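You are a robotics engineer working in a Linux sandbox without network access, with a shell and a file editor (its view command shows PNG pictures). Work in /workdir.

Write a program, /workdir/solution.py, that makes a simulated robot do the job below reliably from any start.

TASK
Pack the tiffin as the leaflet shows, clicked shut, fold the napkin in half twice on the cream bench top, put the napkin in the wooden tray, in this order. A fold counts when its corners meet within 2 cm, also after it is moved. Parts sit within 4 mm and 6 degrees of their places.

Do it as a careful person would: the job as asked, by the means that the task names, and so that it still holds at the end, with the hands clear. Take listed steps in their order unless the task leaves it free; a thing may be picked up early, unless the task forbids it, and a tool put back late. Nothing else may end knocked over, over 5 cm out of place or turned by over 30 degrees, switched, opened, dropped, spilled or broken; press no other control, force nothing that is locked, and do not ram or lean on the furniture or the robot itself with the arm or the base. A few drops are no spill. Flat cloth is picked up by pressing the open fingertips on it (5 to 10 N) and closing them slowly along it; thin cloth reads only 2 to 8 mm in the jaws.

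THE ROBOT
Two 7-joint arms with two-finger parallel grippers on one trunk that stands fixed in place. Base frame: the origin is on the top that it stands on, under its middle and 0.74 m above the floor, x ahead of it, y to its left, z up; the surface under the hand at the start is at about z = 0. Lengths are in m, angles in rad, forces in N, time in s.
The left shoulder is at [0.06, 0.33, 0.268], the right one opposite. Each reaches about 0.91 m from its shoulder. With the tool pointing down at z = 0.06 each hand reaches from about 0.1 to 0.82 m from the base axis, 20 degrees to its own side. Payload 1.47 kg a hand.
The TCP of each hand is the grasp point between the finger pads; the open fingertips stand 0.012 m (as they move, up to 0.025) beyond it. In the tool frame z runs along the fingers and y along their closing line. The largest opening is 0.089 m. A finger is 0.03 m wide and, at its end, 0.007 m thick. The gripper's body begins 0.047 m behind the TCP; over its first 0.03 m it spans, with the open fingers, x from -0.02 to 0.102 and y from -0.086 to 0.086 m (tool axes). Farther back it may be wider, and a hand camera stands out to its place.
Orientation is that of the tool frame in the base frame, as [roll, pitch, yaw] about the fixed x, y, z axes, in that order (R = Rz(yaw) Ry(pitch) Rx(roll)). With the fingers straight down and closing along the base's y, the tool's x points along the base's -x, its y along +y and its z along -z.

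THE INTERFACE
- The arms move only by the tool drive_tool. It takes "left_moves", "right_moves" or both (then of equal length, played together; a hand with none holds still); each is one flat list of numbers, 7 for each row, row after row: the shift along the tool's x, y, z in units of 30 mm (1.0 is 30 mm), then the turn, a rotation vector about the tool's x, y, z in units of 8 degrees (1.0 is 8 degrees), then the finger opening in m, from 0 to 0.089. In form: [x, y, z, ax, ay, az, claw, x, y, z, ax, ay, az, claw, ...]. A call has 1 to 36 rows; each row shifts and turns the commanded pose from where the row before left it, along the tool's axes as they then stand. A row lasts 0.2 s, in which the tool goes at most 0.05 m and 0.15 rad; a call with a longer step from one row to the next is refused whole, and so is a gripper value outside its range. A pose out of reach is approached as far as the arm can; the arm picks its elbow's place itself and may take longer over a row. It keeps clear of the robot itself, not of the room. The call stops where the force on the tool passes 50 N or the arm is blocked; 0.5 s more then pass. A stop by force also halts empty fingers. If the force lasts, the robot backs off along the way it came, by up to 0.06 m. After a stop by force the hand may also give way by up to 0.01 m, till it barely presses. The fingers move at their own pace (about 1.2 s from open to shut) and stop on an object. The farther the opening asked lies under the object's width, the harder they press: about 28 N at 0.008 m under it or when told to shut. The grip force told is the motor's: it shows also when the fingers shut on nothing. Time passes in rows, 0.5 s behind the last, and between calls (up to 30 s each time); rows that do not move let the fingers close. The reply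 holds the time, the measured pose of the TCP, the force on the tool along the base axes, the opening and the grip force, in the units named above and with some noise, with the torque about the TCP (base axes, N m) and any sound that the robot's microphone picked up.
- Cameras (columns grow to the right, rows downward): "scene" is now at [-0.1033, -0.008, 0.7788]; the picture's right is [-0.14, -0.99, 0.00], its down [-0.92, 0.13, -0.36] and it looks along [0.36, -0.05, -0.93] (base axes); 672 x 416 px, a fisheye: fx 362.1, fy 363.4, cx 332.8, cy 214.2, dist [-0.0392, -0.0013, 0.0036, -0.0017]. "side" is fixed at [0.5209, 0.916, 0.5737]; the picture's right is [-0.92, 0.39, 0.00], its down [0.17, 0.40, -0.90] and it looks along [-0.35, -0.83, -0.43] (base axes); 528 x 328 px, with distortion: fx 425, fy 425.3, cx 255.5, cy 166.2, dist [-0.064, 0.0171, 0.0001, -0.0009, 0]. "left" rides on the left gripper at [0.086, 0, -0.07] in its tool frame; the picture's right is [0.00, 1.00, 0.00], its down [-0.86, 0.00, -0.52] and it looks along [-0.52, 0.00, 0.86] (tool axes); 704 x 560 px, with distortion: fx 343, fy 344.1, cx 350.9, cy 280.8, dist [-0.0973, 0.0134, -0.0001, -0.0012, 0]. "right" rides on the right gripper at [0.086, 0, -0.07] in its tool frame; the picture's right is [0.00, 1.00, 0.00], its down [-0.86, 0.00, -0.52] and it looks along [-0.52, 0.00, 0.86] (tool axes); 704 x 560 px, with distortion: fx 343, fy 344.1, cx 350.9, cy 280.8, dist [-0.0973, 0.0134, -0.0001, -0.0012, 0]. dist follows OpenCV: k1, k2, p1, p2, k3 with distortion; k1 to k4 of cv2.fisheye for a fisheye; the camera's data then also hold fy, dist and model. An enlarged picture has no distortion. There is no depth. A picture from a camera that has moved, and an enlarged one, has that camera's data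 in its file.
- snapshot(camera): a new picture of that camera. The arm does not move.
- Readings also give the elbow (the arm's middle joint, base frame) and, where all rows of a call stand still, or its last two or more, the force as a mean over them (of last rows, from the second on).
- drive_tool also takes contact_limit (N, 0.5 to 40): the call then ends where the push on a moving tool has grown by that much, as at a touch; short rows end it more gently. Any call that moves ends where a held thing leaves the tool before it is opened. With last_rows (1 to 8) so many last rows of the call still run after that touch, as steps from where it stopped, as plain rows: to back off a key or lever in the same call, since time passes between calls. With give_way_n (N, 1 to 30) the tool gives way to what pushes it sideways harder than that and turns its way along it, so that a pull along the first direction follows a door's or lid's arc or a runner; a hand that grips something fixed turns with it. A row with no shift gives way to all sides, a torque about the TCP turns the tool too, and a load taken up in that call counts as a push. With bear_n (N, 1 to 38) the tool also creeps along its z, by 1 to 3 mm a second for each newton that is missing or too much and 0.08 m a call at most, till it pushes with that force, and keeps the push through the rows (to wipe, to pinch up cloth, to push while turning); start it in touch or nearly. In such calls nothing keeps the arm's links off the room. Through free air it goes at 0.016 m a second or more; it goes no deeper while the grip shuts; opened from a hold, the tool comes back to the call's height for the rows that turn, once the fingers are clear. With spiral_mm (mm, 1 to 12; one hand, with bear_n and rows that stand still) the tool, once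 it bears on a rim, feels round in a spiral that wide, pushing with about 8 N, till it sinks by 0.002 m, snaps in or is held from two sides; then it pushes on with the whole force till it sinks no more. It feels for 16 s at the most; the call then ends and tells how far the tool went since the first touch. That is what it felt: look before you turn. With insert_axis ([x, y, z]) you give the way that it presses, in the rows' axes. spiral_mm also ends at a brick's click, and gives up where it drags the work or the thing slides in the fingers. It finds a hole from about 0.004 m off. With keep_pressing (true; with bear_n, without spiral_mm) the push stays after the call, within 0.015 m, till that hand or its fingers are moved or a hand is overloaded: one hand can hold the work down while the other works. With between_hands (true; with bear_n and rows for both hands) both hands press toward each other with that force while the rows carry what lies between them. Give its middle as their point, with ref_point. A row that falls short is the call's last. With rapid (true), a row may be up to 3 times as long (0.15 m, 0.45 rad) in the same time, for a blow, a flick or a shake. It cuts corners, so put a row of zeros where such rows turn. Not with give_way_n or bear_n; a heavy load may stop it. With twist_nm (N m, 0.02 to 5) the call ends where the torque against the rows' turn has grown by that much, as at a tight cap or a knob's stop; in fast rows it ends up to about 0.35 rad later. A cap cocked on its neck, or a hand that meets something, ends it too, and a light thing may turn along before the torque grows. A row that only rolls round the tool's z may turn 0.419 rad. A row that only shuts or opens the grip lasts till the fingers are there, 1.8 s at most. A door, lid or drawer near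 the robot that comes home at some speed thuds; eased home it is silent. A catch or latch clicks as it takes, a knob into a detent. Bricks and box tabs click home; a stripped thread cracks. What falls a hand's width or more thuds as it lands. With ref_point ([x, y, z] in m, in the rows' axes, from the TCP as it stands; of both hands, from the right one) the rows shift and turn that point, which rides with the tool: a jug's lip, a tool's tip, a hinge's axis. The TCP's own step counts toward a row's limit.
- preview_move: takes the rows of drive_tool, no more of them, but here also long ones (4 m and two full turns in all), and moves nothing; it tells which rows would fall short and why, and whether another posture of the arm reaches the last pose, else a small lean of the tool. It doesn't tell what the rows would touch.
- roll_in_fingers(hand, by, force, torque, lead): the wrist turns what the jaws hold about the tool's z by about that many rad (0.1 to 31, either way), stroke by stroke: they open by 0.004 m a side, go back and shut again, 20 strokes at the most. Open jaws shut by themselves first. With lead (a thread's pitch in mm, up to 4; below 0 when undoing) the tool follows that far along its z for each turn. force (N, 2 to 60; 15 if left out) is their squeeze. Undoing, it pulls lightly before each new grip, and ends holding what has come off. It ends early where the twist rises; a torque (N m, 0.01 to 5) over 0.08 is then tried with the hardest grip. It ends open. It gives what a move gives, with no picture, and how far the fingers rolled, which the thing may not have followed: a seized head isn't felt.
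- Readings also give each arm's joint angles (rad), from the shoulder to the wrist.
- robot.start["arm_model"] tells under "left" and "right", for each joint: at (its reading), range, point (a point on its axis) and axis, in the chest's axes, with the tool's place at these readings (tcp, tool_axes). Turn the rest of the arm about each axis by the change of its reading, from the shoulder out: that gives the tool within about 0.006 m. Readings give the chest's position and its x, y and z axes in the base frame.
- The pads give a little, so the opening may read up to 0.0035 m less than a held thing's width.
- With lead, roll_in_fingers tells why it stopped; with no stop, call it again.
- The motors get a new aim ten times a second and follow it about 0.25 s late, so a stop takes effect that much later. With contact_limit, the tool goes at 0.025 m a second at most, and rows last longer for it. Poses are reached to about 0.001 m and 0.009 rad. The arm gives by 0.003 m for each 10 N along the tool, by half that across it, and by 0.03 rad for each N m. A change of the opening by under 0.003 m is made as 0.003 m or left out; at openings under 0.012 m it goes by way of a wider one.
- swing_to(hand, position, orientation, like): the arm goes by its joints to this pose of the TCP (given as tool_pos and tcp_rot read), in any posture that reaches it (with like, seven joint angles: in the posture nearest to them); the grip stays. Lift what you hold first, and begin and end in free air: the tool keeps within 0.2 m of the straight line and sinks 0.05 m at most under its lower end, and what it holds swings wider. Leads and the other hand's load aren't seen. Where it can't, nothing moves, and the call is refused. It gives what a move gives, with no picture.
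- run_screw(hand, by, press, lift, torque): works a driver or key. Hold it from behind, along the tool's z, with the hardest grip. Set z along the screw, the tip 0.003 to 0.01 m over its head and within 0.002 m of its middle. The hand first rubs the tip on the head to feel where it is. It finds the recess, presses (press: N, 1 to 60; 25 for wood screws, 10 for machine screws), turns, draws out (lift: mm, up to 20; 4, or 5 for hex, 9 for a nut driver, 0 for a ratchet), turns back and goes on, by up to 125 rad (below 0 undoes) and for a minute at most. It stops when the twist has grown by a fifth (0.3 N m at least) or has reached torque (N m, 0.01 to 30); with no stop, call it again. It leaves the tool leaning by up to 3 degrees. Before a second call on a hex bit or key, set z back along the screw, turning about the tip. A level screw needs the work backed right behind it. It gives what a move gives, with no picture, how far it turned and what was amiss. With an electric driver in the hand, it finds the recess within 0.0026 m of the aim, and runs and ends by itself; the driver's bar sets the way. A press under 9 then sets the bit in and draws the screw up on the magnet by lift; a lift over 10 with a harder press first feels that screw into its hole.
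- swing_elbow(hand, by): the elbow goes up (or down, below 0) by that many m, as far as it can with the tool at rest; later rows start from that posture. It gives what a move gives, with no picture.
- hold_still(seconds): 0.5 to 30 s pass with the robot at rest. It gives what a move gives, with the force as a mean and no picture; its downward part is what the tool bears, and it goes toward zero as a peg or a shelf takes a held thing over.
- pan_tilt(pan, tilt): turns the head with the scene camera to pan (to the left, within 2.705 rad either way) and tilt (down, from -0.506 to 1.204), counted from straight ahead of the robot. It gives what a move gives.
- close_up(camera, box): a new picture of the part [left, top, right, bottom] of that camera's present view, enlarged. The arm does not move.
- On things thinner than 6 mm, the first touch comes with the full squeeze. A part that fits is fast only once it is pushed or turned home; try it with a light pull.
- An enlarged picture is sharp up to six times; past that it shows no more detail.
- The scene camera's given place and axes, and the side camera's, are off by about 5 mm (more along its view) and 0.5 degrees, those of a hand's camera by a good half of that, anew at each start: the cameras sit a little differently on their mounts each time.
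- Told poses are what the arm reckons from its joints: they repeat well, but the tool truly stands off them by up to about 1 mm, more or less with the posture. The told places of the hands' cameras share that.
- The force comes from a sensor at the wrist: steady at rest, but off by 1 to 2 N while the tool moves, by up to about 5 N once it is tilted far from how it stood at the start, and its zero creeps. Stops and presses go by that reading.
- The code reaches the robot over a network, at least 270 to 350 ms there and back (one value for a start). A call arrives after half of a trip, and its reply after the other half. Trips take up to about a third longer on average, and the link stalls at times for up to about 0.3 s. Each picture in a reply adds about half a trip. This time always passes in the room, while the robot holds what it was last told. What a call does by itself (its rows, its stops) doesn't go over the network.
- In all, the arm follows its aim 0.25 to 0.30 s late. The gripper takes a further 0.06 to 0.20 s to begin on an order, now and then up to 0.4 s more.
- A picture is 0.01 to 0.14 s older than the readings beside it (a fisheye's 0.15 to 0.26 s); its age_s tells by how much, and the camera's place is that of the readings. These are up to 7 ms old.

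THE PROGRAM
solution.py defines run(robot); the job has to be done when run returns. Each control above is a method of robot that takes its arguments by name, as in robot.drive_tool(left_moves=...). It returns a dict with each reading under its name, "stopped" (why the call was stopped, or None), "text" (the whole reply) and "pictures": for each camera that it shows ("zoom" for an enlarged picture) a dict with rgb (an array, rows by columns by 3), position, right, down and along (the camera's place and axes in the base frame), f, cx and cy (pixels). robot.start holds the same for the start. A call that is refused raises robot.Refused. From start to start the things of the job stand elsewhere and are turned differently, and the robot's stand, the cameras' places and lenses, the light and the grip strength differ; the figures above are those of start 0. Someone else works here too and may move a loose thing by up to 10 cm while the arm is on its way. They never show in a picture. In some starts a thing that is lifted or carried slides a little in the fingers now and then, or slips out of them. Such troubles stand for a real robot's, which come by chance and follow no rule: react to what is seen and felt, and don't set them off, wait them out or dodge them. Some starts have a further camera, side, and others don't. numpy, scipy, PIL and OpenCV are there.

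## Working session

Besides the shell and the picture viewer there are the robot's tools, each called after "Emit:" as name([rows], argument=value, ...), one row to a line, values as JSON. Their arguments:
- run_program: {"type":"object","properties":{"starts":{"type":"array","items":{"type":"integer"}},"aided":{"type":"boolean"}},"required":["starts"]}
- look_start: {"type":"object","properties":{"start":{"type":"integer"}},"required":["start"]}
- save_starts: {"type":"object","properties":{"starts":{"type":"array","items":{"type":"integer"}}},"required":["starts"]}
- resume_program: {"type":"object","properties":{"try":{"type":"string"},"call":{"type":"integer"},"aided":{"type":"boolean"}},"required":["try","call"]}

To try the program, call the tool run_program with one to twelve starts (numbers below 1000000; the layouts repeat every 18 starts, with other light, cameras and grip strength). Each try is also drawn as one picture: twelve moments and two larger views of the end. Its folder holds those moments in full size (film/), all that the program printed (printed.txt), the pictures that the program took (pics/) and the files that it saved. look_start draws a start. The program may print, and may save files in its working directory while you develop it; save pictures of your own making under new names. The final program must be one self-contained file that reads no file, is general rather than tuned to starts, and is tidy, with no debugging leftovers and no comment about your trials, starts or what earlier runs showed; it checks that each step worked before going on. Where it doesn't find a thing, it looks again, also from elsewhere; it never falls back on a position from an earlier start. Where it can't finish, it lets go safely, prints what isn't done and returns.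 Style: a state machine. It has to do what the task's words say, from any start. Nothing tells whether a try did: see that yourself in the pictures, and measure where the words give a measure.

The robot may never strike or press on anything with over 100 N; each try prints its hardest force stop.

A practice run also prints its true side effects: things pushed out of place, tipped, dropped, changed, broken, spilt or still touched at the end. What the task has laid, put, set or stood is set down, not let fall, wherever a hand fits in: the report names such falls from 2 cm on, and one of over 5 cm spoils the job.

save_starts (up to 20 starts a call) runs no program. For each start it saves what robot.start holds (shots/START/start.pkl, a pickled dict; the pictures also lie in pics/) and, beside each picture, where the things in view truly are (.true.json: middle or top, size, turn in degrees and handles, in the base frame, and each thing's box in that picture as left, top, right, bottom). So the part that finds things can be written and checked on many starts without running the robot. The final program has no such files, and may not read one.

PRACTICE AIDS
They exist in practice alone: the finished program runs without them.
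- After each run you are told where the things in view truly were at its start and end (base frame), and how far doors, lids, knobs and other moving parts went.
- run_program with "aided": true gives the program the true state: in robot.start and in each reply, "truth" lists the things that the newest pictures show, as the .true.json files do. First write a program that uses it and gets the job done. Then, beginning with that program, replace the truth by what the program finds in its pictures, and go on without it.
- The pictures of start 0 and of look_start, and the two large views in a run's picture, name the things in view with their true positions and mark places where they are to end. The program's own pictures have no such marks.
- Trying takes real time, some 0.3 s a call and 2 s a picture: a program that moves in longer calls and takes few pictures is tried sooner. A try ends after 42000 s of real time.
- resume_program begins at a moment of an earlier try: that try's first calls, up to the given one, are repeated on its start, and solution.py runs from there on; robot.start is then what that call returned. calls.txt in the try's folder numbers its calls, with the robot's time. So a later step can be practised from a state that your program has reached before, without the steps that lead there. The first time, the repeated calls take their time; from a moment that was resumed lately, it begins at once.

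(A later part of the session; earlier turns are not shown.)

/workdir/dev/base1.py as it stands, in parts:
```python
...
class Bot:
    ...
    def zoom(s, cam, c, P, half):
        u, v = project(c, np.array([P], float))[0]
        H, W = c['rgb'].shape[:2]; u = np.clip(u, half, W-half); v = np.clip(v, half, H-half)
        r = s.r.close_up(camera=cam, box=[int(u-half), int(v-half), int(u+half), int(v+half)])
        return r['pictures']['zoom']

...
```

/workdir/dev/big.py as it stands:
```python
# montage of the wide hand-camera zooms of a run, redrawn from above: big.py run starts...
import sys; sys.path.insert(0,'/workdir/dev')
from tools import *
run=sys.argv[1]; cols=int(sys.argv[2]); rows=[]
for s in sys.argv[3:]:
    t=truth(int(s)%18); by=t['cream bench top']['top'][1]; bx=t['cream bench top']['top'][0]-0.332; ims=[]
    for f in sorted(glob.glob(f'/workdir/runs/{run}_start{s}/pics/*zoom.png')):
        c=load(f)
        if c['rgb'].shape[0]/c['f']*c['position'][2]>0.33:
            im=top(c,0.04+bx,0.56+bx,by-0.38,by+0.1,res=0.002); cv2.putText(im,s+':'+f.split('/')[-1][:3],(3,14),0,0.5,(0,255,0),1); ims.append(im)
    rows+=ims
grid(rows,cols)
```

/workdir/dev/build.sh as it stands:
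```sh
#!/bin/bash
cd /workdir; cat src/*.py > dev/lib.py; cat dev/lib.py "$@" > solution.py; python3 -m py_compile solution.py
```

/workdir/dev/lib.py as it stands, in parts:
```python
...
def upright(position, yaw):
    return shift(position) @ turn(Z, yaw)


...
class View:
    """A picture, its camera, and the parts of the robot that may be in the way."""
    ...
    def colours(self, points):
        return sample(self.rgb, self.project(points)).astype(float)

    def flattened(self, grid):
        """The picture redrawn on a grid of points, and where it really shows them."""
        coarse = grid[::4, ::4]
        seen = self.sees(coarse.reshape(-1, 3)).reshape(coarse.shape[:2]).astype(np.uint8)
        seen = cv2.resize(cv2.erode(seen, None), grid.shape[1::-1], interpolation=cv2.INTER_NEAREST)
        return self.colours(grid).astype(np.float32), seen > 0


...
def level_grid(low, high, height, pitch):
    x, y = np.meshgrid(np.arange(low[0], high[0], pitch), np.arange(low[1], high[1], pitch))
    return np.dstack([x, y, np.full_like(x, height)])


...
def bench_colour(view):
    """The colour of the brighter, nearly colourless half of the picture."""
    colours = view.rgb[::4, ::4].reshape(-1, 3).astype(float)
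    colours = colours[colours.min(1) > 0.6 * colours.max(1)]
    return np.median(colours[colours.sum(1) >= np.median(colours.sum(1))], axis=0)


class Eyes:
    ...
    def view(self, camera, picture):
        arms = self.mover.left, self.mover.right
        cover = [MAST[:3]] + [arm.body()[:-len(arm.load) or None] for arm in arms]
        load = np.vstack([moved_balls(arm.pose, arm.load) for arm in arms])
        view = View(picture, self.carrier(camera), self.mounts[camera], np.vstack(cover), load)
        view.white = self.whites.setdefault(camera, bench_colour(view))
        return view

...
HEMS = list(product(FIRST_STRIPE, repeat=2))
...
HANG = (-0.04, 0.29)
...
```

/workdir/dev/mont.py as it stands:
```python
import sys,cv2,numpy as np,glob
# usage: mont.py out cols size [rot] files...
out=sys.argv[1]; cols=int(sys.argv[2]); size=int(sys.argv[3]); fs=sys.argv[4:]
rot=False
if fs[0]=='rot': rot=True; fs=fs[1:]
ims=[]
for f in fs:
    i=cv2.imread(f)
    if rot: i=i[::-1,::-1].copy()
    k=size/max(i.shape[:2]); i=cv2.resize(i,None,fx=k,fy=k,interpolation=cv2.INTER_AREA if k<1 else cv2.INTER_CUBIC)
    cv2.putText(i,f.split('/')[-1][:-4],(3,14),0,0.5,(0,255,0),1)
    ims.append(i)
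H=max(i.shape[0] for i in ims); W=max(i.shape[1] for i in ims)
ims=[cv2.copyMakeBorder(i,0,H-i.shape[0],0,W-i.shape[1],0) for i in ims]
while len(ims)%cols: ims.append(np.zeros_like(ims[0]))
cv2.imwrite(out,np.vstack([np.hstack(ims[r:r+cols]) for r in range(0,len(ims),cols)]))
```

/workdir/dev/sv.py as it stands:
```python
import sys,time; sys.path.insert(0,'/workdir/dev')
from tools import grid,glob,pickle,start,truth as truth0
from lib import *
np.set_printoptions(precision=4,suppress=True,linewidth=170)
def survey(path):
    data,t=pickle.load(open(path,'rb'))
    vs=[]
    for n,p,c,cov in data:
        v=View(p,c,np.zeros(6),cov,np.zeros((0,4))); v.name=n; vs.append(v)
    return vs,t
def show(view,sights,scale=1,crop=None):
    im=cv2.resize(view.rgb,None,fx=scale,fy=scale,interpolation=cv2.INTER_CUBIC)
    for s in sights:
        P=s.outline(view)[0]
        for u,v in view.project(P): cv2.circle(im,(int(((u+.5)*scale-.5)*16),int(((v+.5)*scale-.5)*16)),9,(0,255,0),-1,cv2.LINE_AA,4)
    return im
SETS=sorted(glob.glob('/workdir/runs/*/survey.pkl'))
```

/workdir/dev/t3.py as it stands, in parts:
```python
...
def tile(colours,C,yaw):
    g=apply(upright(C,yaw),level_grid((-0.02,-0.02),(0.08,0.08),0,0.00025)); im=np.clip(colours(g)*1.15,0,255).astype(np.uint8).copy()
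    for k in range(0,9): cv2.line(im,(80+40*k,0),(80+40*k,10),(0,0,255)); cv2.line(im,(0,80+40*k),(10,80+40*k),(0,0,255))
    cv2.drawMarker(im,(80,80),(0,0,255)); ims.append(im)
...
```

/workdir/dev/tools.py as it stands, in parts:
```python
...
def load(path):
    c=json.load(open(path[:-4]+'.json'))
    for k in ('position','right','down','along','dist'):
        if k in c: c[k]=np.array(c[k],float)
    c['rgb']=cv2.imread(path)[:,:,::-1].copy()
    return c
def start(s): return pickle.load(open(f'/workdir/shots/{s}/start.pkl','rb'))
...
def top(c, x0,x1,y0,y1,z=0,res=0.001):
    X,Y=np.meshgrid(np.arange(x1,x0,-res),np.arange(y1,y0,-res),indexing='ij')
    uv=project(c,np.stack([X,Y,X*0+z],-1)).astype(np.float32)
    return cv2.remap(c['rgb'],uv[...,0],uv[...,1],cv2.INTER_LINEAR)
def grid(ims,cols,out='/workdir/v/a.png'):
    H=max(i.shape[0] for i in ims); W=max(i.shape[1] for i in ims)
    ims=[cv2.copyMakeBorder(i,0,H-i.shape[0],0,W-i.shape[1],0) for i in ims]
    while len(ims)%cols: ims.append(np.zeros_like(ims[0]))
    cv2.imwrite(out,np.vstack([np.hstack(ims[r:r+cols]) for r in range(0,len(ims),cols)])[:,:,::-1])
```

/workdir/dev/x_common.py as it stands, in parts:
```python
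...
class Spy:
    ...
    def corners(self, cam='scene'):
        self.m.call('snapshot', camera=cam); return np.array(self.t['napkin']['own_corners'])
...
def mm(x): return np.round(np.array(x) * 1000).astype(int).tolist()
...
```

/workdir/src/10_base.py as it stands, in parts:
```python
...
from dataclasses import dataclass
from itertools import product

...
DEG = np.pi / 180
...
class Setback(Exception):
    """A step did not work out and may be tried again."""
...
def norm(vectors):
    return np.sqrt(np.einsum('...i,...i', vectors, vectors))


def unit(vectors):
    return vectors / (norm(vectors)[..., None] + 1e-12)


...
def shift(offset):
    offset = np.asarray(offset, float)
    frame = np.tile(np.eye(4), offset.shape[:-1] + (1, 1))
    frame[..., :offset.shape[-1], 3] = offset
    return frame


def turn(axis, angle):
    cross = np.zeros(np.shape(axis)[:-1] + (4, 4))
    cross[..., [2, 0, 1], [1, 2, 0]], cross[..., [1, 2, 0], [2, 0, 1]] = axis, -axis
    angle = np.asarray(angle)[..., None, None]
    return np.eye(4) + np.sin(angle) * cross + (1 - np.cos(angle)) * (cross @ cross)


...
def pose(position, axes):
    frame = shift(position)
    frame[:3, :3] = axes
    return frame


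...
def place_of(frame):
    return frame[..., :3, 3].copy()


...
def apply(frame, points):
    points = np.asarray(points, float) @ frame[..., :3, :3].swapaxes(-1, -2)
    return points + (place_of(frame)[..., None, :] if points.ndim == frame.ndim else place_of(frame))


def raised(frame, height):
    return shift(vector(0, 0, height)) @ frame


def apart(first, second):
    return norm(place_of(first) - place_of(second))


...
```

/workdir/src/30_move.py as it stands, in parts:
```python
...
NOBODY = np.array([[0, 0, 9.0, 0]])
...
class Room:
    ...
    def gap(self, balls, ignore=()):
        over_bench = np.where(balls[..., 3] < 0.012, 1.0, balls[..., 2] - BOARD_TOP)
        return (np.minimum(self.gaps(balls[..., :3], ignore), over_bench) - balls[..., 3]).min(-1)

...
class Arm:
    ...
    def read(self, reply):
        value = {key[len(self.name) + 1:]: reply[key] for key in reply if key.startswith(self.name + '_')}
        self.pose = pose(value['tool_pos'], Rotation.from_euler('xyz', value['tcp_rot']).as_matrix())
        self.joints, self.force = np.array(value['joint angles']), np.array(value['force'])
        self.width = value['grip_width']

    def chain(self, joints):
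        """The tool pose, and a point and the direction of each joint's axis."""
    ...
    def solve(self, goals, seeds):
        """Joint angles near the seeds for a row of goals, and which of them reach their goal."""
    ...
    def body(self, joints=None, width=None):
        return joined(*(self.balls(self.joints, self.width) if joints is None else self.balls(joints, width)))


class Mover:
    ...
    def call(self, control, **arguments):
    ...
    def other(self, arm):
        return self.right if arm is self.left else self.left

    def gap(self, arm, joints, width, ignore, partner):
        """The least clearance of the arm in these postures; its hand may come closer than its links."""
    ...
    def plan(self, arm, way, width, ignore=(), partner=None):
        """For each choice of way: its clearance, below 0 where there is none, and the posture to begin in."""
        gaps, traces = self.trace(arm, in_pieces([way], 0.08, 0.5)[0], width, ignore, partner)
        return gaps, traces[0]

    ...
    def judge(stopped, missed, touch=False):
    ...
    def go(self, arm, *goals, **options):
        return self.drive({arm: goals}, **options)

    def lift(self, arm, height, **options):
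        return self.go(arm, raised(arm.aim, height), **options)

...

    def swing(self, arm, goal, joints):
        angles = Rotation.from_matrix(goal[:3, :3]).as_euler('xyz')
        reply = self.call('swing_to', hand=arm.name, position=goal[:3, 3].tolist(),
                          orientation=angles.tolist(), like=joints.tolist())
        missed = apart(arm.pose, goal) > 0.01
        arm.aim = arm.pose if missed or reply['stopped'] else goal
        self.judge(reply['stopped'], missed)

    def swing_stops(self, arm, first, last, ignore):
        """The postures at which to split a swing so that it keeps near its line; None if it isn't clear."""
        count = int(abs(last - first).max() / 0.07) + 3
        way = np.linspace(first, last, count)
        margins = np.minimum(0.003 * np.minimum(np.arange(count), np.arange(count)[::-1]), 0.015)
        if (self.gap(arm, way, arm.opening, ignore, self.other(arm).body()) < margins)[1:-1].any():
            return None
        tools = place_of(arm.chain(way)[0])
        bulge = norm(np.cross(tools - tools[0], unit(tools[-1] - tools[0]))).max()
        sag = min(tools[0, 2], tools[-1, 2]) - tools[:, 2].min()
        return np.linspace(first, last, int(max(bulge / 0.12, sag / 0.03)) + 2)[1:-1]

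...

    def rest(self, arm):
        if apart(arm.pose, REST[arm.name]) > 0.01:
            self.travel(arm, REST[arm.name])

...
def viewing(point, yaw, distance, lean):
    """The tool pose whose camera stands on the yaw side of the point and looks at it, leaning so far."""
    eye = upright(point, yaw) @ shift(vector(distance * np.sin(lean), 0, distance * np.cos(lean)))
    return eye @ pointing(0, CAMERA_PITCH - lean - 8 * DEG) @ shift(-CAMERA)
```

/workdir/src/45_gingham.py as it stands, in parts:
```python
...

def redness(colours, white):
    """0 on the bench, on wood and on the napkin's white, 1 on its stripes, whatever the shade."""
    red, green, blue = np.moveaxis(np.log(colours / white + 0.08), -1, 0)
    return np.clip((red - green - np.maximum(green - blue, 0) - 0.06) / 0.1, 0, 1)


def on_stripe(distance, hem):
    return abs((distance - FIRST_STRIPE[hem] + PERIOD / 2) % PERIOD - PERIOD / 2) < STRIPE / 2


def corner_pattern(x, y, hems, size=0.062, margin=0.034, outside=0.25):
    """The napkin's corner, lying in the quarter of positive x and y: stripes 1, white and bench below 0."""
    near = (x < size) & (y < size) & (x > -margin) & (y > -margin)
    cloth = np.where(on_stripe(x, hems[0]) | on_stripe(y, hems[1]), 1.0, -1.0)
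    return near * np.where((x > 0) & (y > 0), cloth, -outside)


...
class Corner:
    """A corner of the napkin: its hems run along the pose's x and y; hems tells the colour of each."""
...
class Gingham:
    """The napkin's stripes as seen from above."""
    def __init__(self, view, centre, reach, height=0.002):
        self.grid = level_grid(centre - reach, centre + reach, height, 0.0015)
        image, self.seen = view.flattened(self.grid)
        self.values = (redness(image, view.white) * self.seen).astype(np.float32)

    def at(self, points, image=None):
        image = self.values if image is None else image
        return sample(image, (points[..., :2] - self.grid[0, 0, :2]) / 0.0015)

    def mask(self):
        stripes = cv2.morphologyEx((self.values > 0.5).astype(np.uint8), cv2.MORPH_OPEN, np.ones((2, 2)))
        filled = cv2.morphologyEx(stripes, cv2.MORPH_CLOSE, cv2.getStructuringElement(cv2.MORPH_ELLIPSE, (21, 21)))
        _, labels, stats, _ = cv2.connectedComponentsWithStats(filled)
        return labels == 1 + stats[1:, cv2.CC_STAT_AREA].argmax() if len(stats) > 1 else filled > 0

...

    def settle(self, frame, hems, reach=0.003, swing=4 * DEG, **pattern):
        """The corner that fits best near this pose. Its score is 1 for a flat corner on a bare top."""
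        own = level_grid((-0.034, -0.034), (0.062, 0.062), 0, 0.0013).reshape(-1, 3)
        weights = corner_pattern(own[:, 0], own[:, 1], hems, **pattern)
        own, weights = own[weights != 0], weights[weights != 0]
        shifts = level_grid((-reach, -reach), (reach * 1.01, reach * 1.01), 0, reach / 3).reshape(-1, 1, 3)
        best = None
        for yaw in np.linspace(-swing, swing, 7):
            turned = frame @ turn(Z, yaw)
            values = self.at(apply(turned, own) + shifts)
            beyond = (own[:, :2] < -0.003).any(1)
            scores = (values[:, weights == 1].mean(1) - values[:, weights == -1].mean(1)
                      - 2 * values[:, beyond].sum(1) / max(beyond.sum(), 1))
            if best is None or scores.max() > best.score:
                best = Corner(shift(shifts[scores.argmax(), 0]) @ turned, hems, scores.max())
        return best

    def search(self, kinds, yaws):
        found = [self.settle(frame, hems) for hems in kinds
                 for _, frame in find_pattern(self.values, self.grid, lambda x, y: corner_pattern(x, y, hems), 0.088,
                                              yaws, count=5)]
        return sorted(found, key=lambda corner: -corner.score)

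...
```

View /workdir/v/a.png

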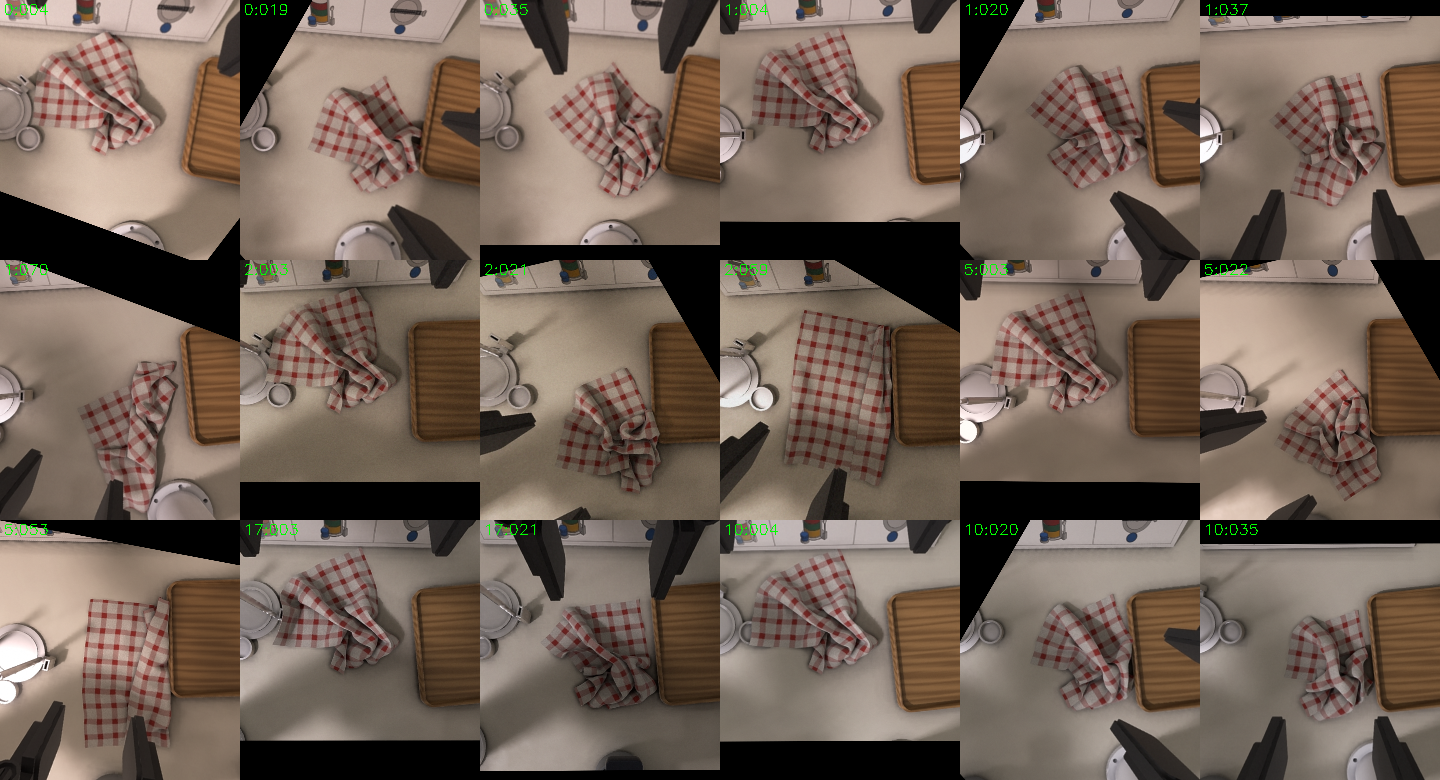

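```bash
cd /workdir
python3 - <<'EOF'
p='src/30_move.py'; t=open(p).read()
i=t.index("    def swing_stops"); j=t.index("    def rest(self")
t=t[:i]+'''    def swing_stops(self, arm, first, last, margin, ignore):
        """The postures that split a swing into pieces that keep near their lines; None if it isn't clear."""
        count = int(abs(last - first).max() / 0.07) + 3
        way = np.linspace(first, last, count)
        margins = np.minimum(0.002 * np.minimum(np.arange(count), np.arange(count)[::-1]) - 0.004, margin)
        if (self.gap(arm, way, arm.opening, ignore, self.other(arm).body()) < margins)[1:-1].any():
            return None
        tools = place_of(arm.chain(way)[0])
        bulge = norm(np.cross(tools - tools[0], unit(tools[-1] - tools[0]))).max()
        sag = min(tools[0, 2], tools[-1, 2]) - tools[:, 2].min()
        return list(np.linspace(first, last, int(max(bulge / 0.12, sag / 0.03)) + 2)[1:])

    def routes(self, arm, goal, joints, ignore):
        """Clear ways to the goal, the plainest first: how far to rise, the postures to swing to, how far to sink."""
        heights, partner = np.array([0, 0.05, 0.1, 0.16, 0.24]), self.other(arm).body()
        ends = []
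        for frame, posture in ((arm.pose, arm.joints), (goal, joints)):
            postures, reached = arm.solve(raised(frame, heights), np.tile(posture, (5, 1)))
            clear = (reached & (self.gap(arm, postures, arm.opening, ignore, partner) > -0.005)) | (heights == 0)
            ends.append(list(zip(heights, postures[np.logical_and.accumulate(clear)])))
        pairs = sorted(product(*ends), key=lambda pair: pair[0][0] + pair[1][0])
        detours = np.random.default_rng(0).normal(size=(40, 7)) * np.linspace(0.15, 0.7, 40)[:, None]
        for margin, asides in ((0.02, [None]), (0.01, [None]), (0.01, detours), (0.002, [None])):
            for aside, ((rise, first), (drop, last)) in product(asides, pairs[::1 if len(asides) == 1 else 4]):
                vias = [] if aside is None else [np.clip((first + last) / 2 + aside, *arm.limits.T)]
                legs = [self.swing_stops(arm, a, b, margin, ignore) for a, b in zip([first] + vias, vias + [last])]
                if None not in legs:
                    yield rise, sum(legs, []), drop

    def travel(self, arm, goal, joints=None, ignore=()):
        """Swings to the goal through free air, by another way where one is refused."""
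        if joints is None:
            (gap,), (joints,) = self.plan(arm, [goal], arm.opening, ignore)
            if gap <= 0:
                raise Setback('a pose is out of reach')
        for tried in range(6):
            route = next(islice(self.routes(arm, goal, joints, ignore), tried * tried, None), None)
            if route is None:
                break
            rise, postures, drop = route
            if rise:
                self.lift(arm, rise)
            goals = [arm.chain(posture)[0] for posture in postures[:-1]] + [raised(goal, drop)]
            if all(self.swing(arm, *stop) for stop in zip(goals, postures)):
                if drop:
                    self.go(arm, goal)
                return
        raise Setback('there is no clear way for the arm')

'''+t[j:]
i=t.index("    def swing(self"); j=t.index("    def swing_stops")
t=t[:i]+'''    def swing(self, arm, goal, joints):
        """Moves by the joints. Tells whether the robot agreed to it."""
        angles = Rotation.from_matrix(goal[:3, :3]).as_euler('xyz')
        try:
            reply = self.call('swing_to', hand=arm.name, position=goal[:3, 3].tolist(),
                              orientation=angles.tolist(), like=joints.tolist())
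        except Setback:
            return False
        missed = apart(arm.pose, goal) > 0.01
        arm.aim = arm.pose if missed or reply['stopped'] else goal
        self.judge(reply['stopped'], missed)
        return True

'''+t[j:]
t=t.replace("CAMERA_PITCH - lean - 8 * DEG","CAMERA_PITCH - lean - 13 * DEG")
open(p,'w').write(t)
p='src/10_base.py'; t=open(p).read()
t=t.replace("from itertools import product","from itertools import islice, product"); open(p,'w').write(t)

p='src/45_gingham.py'; t=open(p).read()
i=t.index("    def settle"); j=t.index("    def search")
t=t[:i]+'''    def settle(self, frame, hems, reach=0.003, swing=4 * DEG):
        """The corner that fits best near this pose. Its score is 1 for a flat corner on a bare top."""
        own = level_grid((-0.034, -0.034), (0.062, 0.062), 0, 0.0013).reshape(-1, 3)
        weights, seen = corner_pattern(own[:, 0], own[:, 1], hems), self.at(apply(frame, own), self.seen) > 0.5
        parts = [seen & part for part in (weights == 1, weights == -1, (own[:, :2] < -0.003).any(1))]
        weights = sum(factor * part / max(part.sum(), 600) for factor, part in zip((1, -1, -2), parts))
        shifts = level_grid((-reach, -reach), (reach * 1.01, reach * 1.01), 0, reach / 3).reshape(-1, 1, 3)
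        frames = frame @ turn(Z, np.linspace(-swing, swing, 7))
        scores = self.at(apply(frames, own)[:, None] + shifts) @ weights
        turned, shifted = np.unravel_index(scores.argmax(), scores.shape)
        return Corner(shift(shifts[shifted, 0]) @ frames[turned], hems, scores.max())

'''+t[j:]
t=t.replace('''        image, self.seen = view.flattened(self.grid)
        self.values = (redness(image, view.white) * self.seen).astype(np.float32)
''','''        image, seen = view.flattened(self.grid)
        self.values, self.seen = (redness(image, view.white) * seen).astype(np.float32), seen.astype(np.float32)
''')
open(p,'w').write(t)
EOF
cat > dev/t10.py <<'EOF'
from sv import *
from tools import load
exec(open('x_common.py').read())
def vw(f):
    c=load(f); v=View(c,np.eye(4),np.zeros(6),NOBODY,np.zeros((0,4))); return v
if __name__=='__main__':
  for f,w,c in (('022_start2/pics/058_zoom.png',0,(0.3,-0.03)),('022_start5/pics/053_zoom.png',0,(0.29,-0.03))):
    v=vw('/workdir/runs/'+f); v.white=bench_colour(v); g=Gingham(v,np.array([*c,0]),0.27)
    print([(k.hems,round(float(k.score),2),mm(place_of(k.pose))) for k in g.corners()[:6]])
EOF
dev/build.sh; cd dev; python3 t10.py; ls ../runs/022_start2/pics | tail -22 | tr '\n' ' '
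```

```text
006_zoom.json 006_zoom.png 007_zoom.json 007_zoom.png 021_zoom.json 021_zoom.png 023_zoom.json 023_zoom.png 024_zoom.json 024_zoom.png 025_zoom.json 025_zoom.png 030_zoom.json 030_zoom.png 040_zoom.json 040_zoom.png 050_scene.json 050_scene.png 059_zoom.json 059_zoom.png 060_zoom.json 060_zoom.png Traceback (most recent call last):
  File "/workdir/dev/t10.py", line 8, in <module>
    v=vw('/workdir/runs/'+f); v.white=bench_colour(v); g=Gingham(v,np.array([*c,0]),0.27)
  File "/workdir/dev/t10.py", line 5, in vw
    c=load(f); v=View(c,np.eye(4),np.zeros(6),NOBODY,np.zeros((0,4))); return v
  File "/workdir/dev/tools.py", line 5, in load
    c=json.load(open(path[:-4]+'.json'))
                ~~~~^^^^^^^^^^^^^^^^^^^
FileNotFoundError: [Errno 2] No such file or directory: '/workdir/runs/022_start2/pics/058_zoom.json'
```

```bash
cd /workdir/dev; sed -i 's/058_zoom/059_zoom/' t10.py; ls ../runs/022_start5/pics | grep png | tr '\n' ' '; sed -i "s/053_zoom/$(ls ../runs/022_start5/pics | grep -o '05[0-9]_zoom' | head -1)/" t10.py; python3 t10.py; python3 mont.py ../v/a.png 2 500 ../runs/022_start2/pics/059_zoom.png ../runs/022_start2/pics/060_zoom.png
```

```text
000_left.png 000_right.png 000_scene.png 000_side.png 003_zoom.png 004_zoom.png 006_zoom.png 007_zoom.png 022_zoom.png 023_zoom.png 044_scene.png 053_zoom.png 054_zoom.png 071_scene.png [(('red', 'red'), 0.81, [461, 57, 2]), (('red', 'white'), 0.5, [348, 80, 2]), (('white', 'white'), 0.48, [253, 86, 2]), (('white', 'red'), 0.46, [446, -23, 2]), (('red', 'red'), 0.46, [398, 71, 2])]
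[(('red', 'red'), 0.86, [403, 46, 2]), (('red', 'red'), 0.57, [396, -46, 2]), (('red', 'red'), 0.53, [251, 62, 2]), (('white', 'white'), 0.52, [258, -120, 2]), (('white', 'red'), 0.47, [333, 54, 2])]
```

```bash
cd /workdir/dev; cat > t11.py <<'EOF'
from t10 import *
ims=[]
for f,c,k in (('022_start2/pics/059_zoom.png',(0.3,-0.03),(0.181,0.078)),('022_start5/pics/053_zoom.png',(0.29,-0.03),(0.11,0.05))):
    v=vw('/workdir/runs/'+f); v.white=bench_colour(v); g=Gingham(v,np.array([*c,0]),0.27)
    ims+=[v.colours(g.grid).astype(np.uint8),np.dstack([g.values*255]*3).astype(np.uint8)]
    print([(k.hems,round(float(k.score),2),mm(place_of(k.pose))) for k in [g.settle(upright((*k,0.002),-100*DEG),h,0.009,9*DEG) for h in HEMS]])
grid(ims,4)
EOF
python3 t11.py
```

```text
[(('red', 'red'), 0.41, [178, 81, 2]), (('red', 'white'), 0.21, [187, 78, 2]), (('white', 'red'), 0.18, [175, 69, 2]), (('white', 'white'), 0.06, [184, 87, 2])]
[(('red', 'red'), 0.46, [101, 59, 2]), (('red', 'white'), 0.62, [110, 56, 2]), (('white', 'red'), 0.39, [101, 47, 2]), (('white', 'white'), 0.55, [110, 47, 2])]
```

View /workdir/v/a.png

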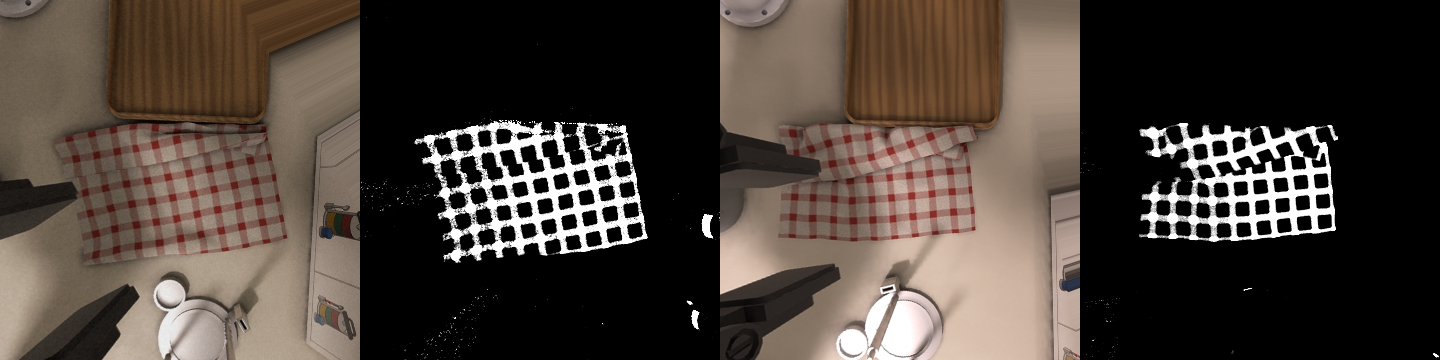

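```bash
cd /workdir; python3 - <<'EOF'
p='src/45_gingham.py'; t=open(p).read()
i=t.index("def redness"); j=t.index("def on_stripe")
t=t[:i]+'''def disc(size):
    return cv2.getStructuringElement(cv2.MORPH_ELLIPSE, (size, size))


def stripes_in(image, white):
    """1 on narrow bands that are redder than what lies around them, else 0, whatever the shade."""
    red, green, blue = np.moveaxis(np.log(cv2.GaussianBlur(image, (0, 0), 0.7) / white + 0.08), -1, 0)
    redness = np.maximum(red - green - np.maximum(green - blue, 0), -0.05).astype(np.float32)
    ground = cv2.morphologyEx(cv2.GaussianBlur(redness, (0, 0), 1.5), cv2.MORPH_OPEN, disc(19))
    return np.clip((redness - cv2.blur(np.minimum(ground, 0.06), (9, 9)) - 0.045) / 0.06, 0, 1)


'''+t[j:]
t=t.replace("redness(image, view.white)","stripes_in(image, view.white)").replace("cv2.getStructuringElement(cv2.MORPH_ELLIPSE, (21, 21))","disc(21)")
open(p,'w').write(t)
EOF
dev/build.sh; cd dev; cat > t11.py <<'EOF'
from t10 import *
ims=[]
for s in (0,1,2,5,17,10):
  for f in sorted(glob.glob(f'/workdir/runs/022_start{s}/pics/*zoom.png')):
    v=vw(f)
    if v.rgb.shape[0]/v.picture['f']*v.eye[2]<0.33: continue
    st=start(s); v.white=bench_colour(vw(f'/workdir/runs/022_start{s}/pics/000_right.png')); by=truth0(s)['cream bench top']['top'][1]
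    g=Gingham(v,np.array([0.3,by-0.14,0]),0.24)
    ims+=[cv2.resize(np.dstack([g.values*255]*3).astype(np.uint8),(240,240),interpolation=cv2.INTER_AREA)]
    print(s,f[-12:-9],[(k.hems[0][0]+k.hems[1][0],round(float(k.score),2),mm(place_of(k.pose)[:2])) for k in g.corners()[:3]])
grid(ims,6)
EOF
python3 t11.py
```

```text
0 004 [('ww', 0.86, [312, -139]), ('ww', 0.77, [503, -308]), ('rw', 0.52, [393, -149])]
0 019 [('ww', 0.86, [264, -211]), ('rw', 0.67, [406, -362]), ('rw', 0.56, [370, -249])]
0 035 [('ww', 0.86, [337, -204]), ('rw', 0.5, [389, -267]), ('wr', 0.44, [273, -257])]
1 004 [('ww', 0.86, [316, -36]), ('rw', 0.79, [508, -216]), ('wr', 0.51, [306, -119])]
1 020 [('ww', 0.85, [341, -105]), ('rw', 0.81, [428, -293]), ('rw', 0.56, [424, -182])]
1 037 [('ww', 0.86, [319, -113]), ('rw', 0.83, [416, -291]), ('wr', 0.76, [175, -154])]
1 070 [('ww', 0.87, [264, -129]), ('rw', 0.5, [298, -204]), ('wr', 0.43, [188, -164])]
2 003 [('ww', 0.86, [319, 171]), ('ww', 0.75, [503, -16]), ('wr', 0.52, [481, 64])]
2 021 [('rw', 0.86, [346, -70]), ('ww', 0.84, [149, 75]), ('wr', 0.55, [321, -12])]
2 059 [('rr', 0.86, [460, 58]), ('rw', 0.68, [158, 85]), ('rr', 0.54, [437, -66])]
5 003 [('ww', 0.85, [315, 163]), ('rw', 0.77, [505, -15]), ('rw', 0.54, [396, 153])]
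5 022 [('rw', 0.79, [344, -54]), ('wr', 0.76, [78, -63]), ('ww', 0.73, [191, 78])]
5 053 [('rr', 0.87, [404, 46]), ('rw', 0.82, [107, 56]), ('ww', 0.77, [111, -26])]
17 003 [('rw', 0.81, [457, 34]), ('rw', 0.72, [260, 190]), ('wr', 0.49, [421, 120])]
17 021 [('rw', 0.85, [351, -41]), ('ww', 0.71, [265, 154]), ('wr', 0.53, [339, 51])]
10 004 [('ww', 0.86, [311, -36]), ('rw', 0.76, [507, -213]), ('rw', 0.51, [393, -45])]
10 020 [('rw', 0.74, [411, -276]), ('ww', 0.74, [274, -115]), ('rw', 0.57, [381, -154])]
10 035 [('ww', 0.79, [248, -143]), ('rw', 0.73, [380, -287]), ('ww', 0.55, [348, -161])]
```

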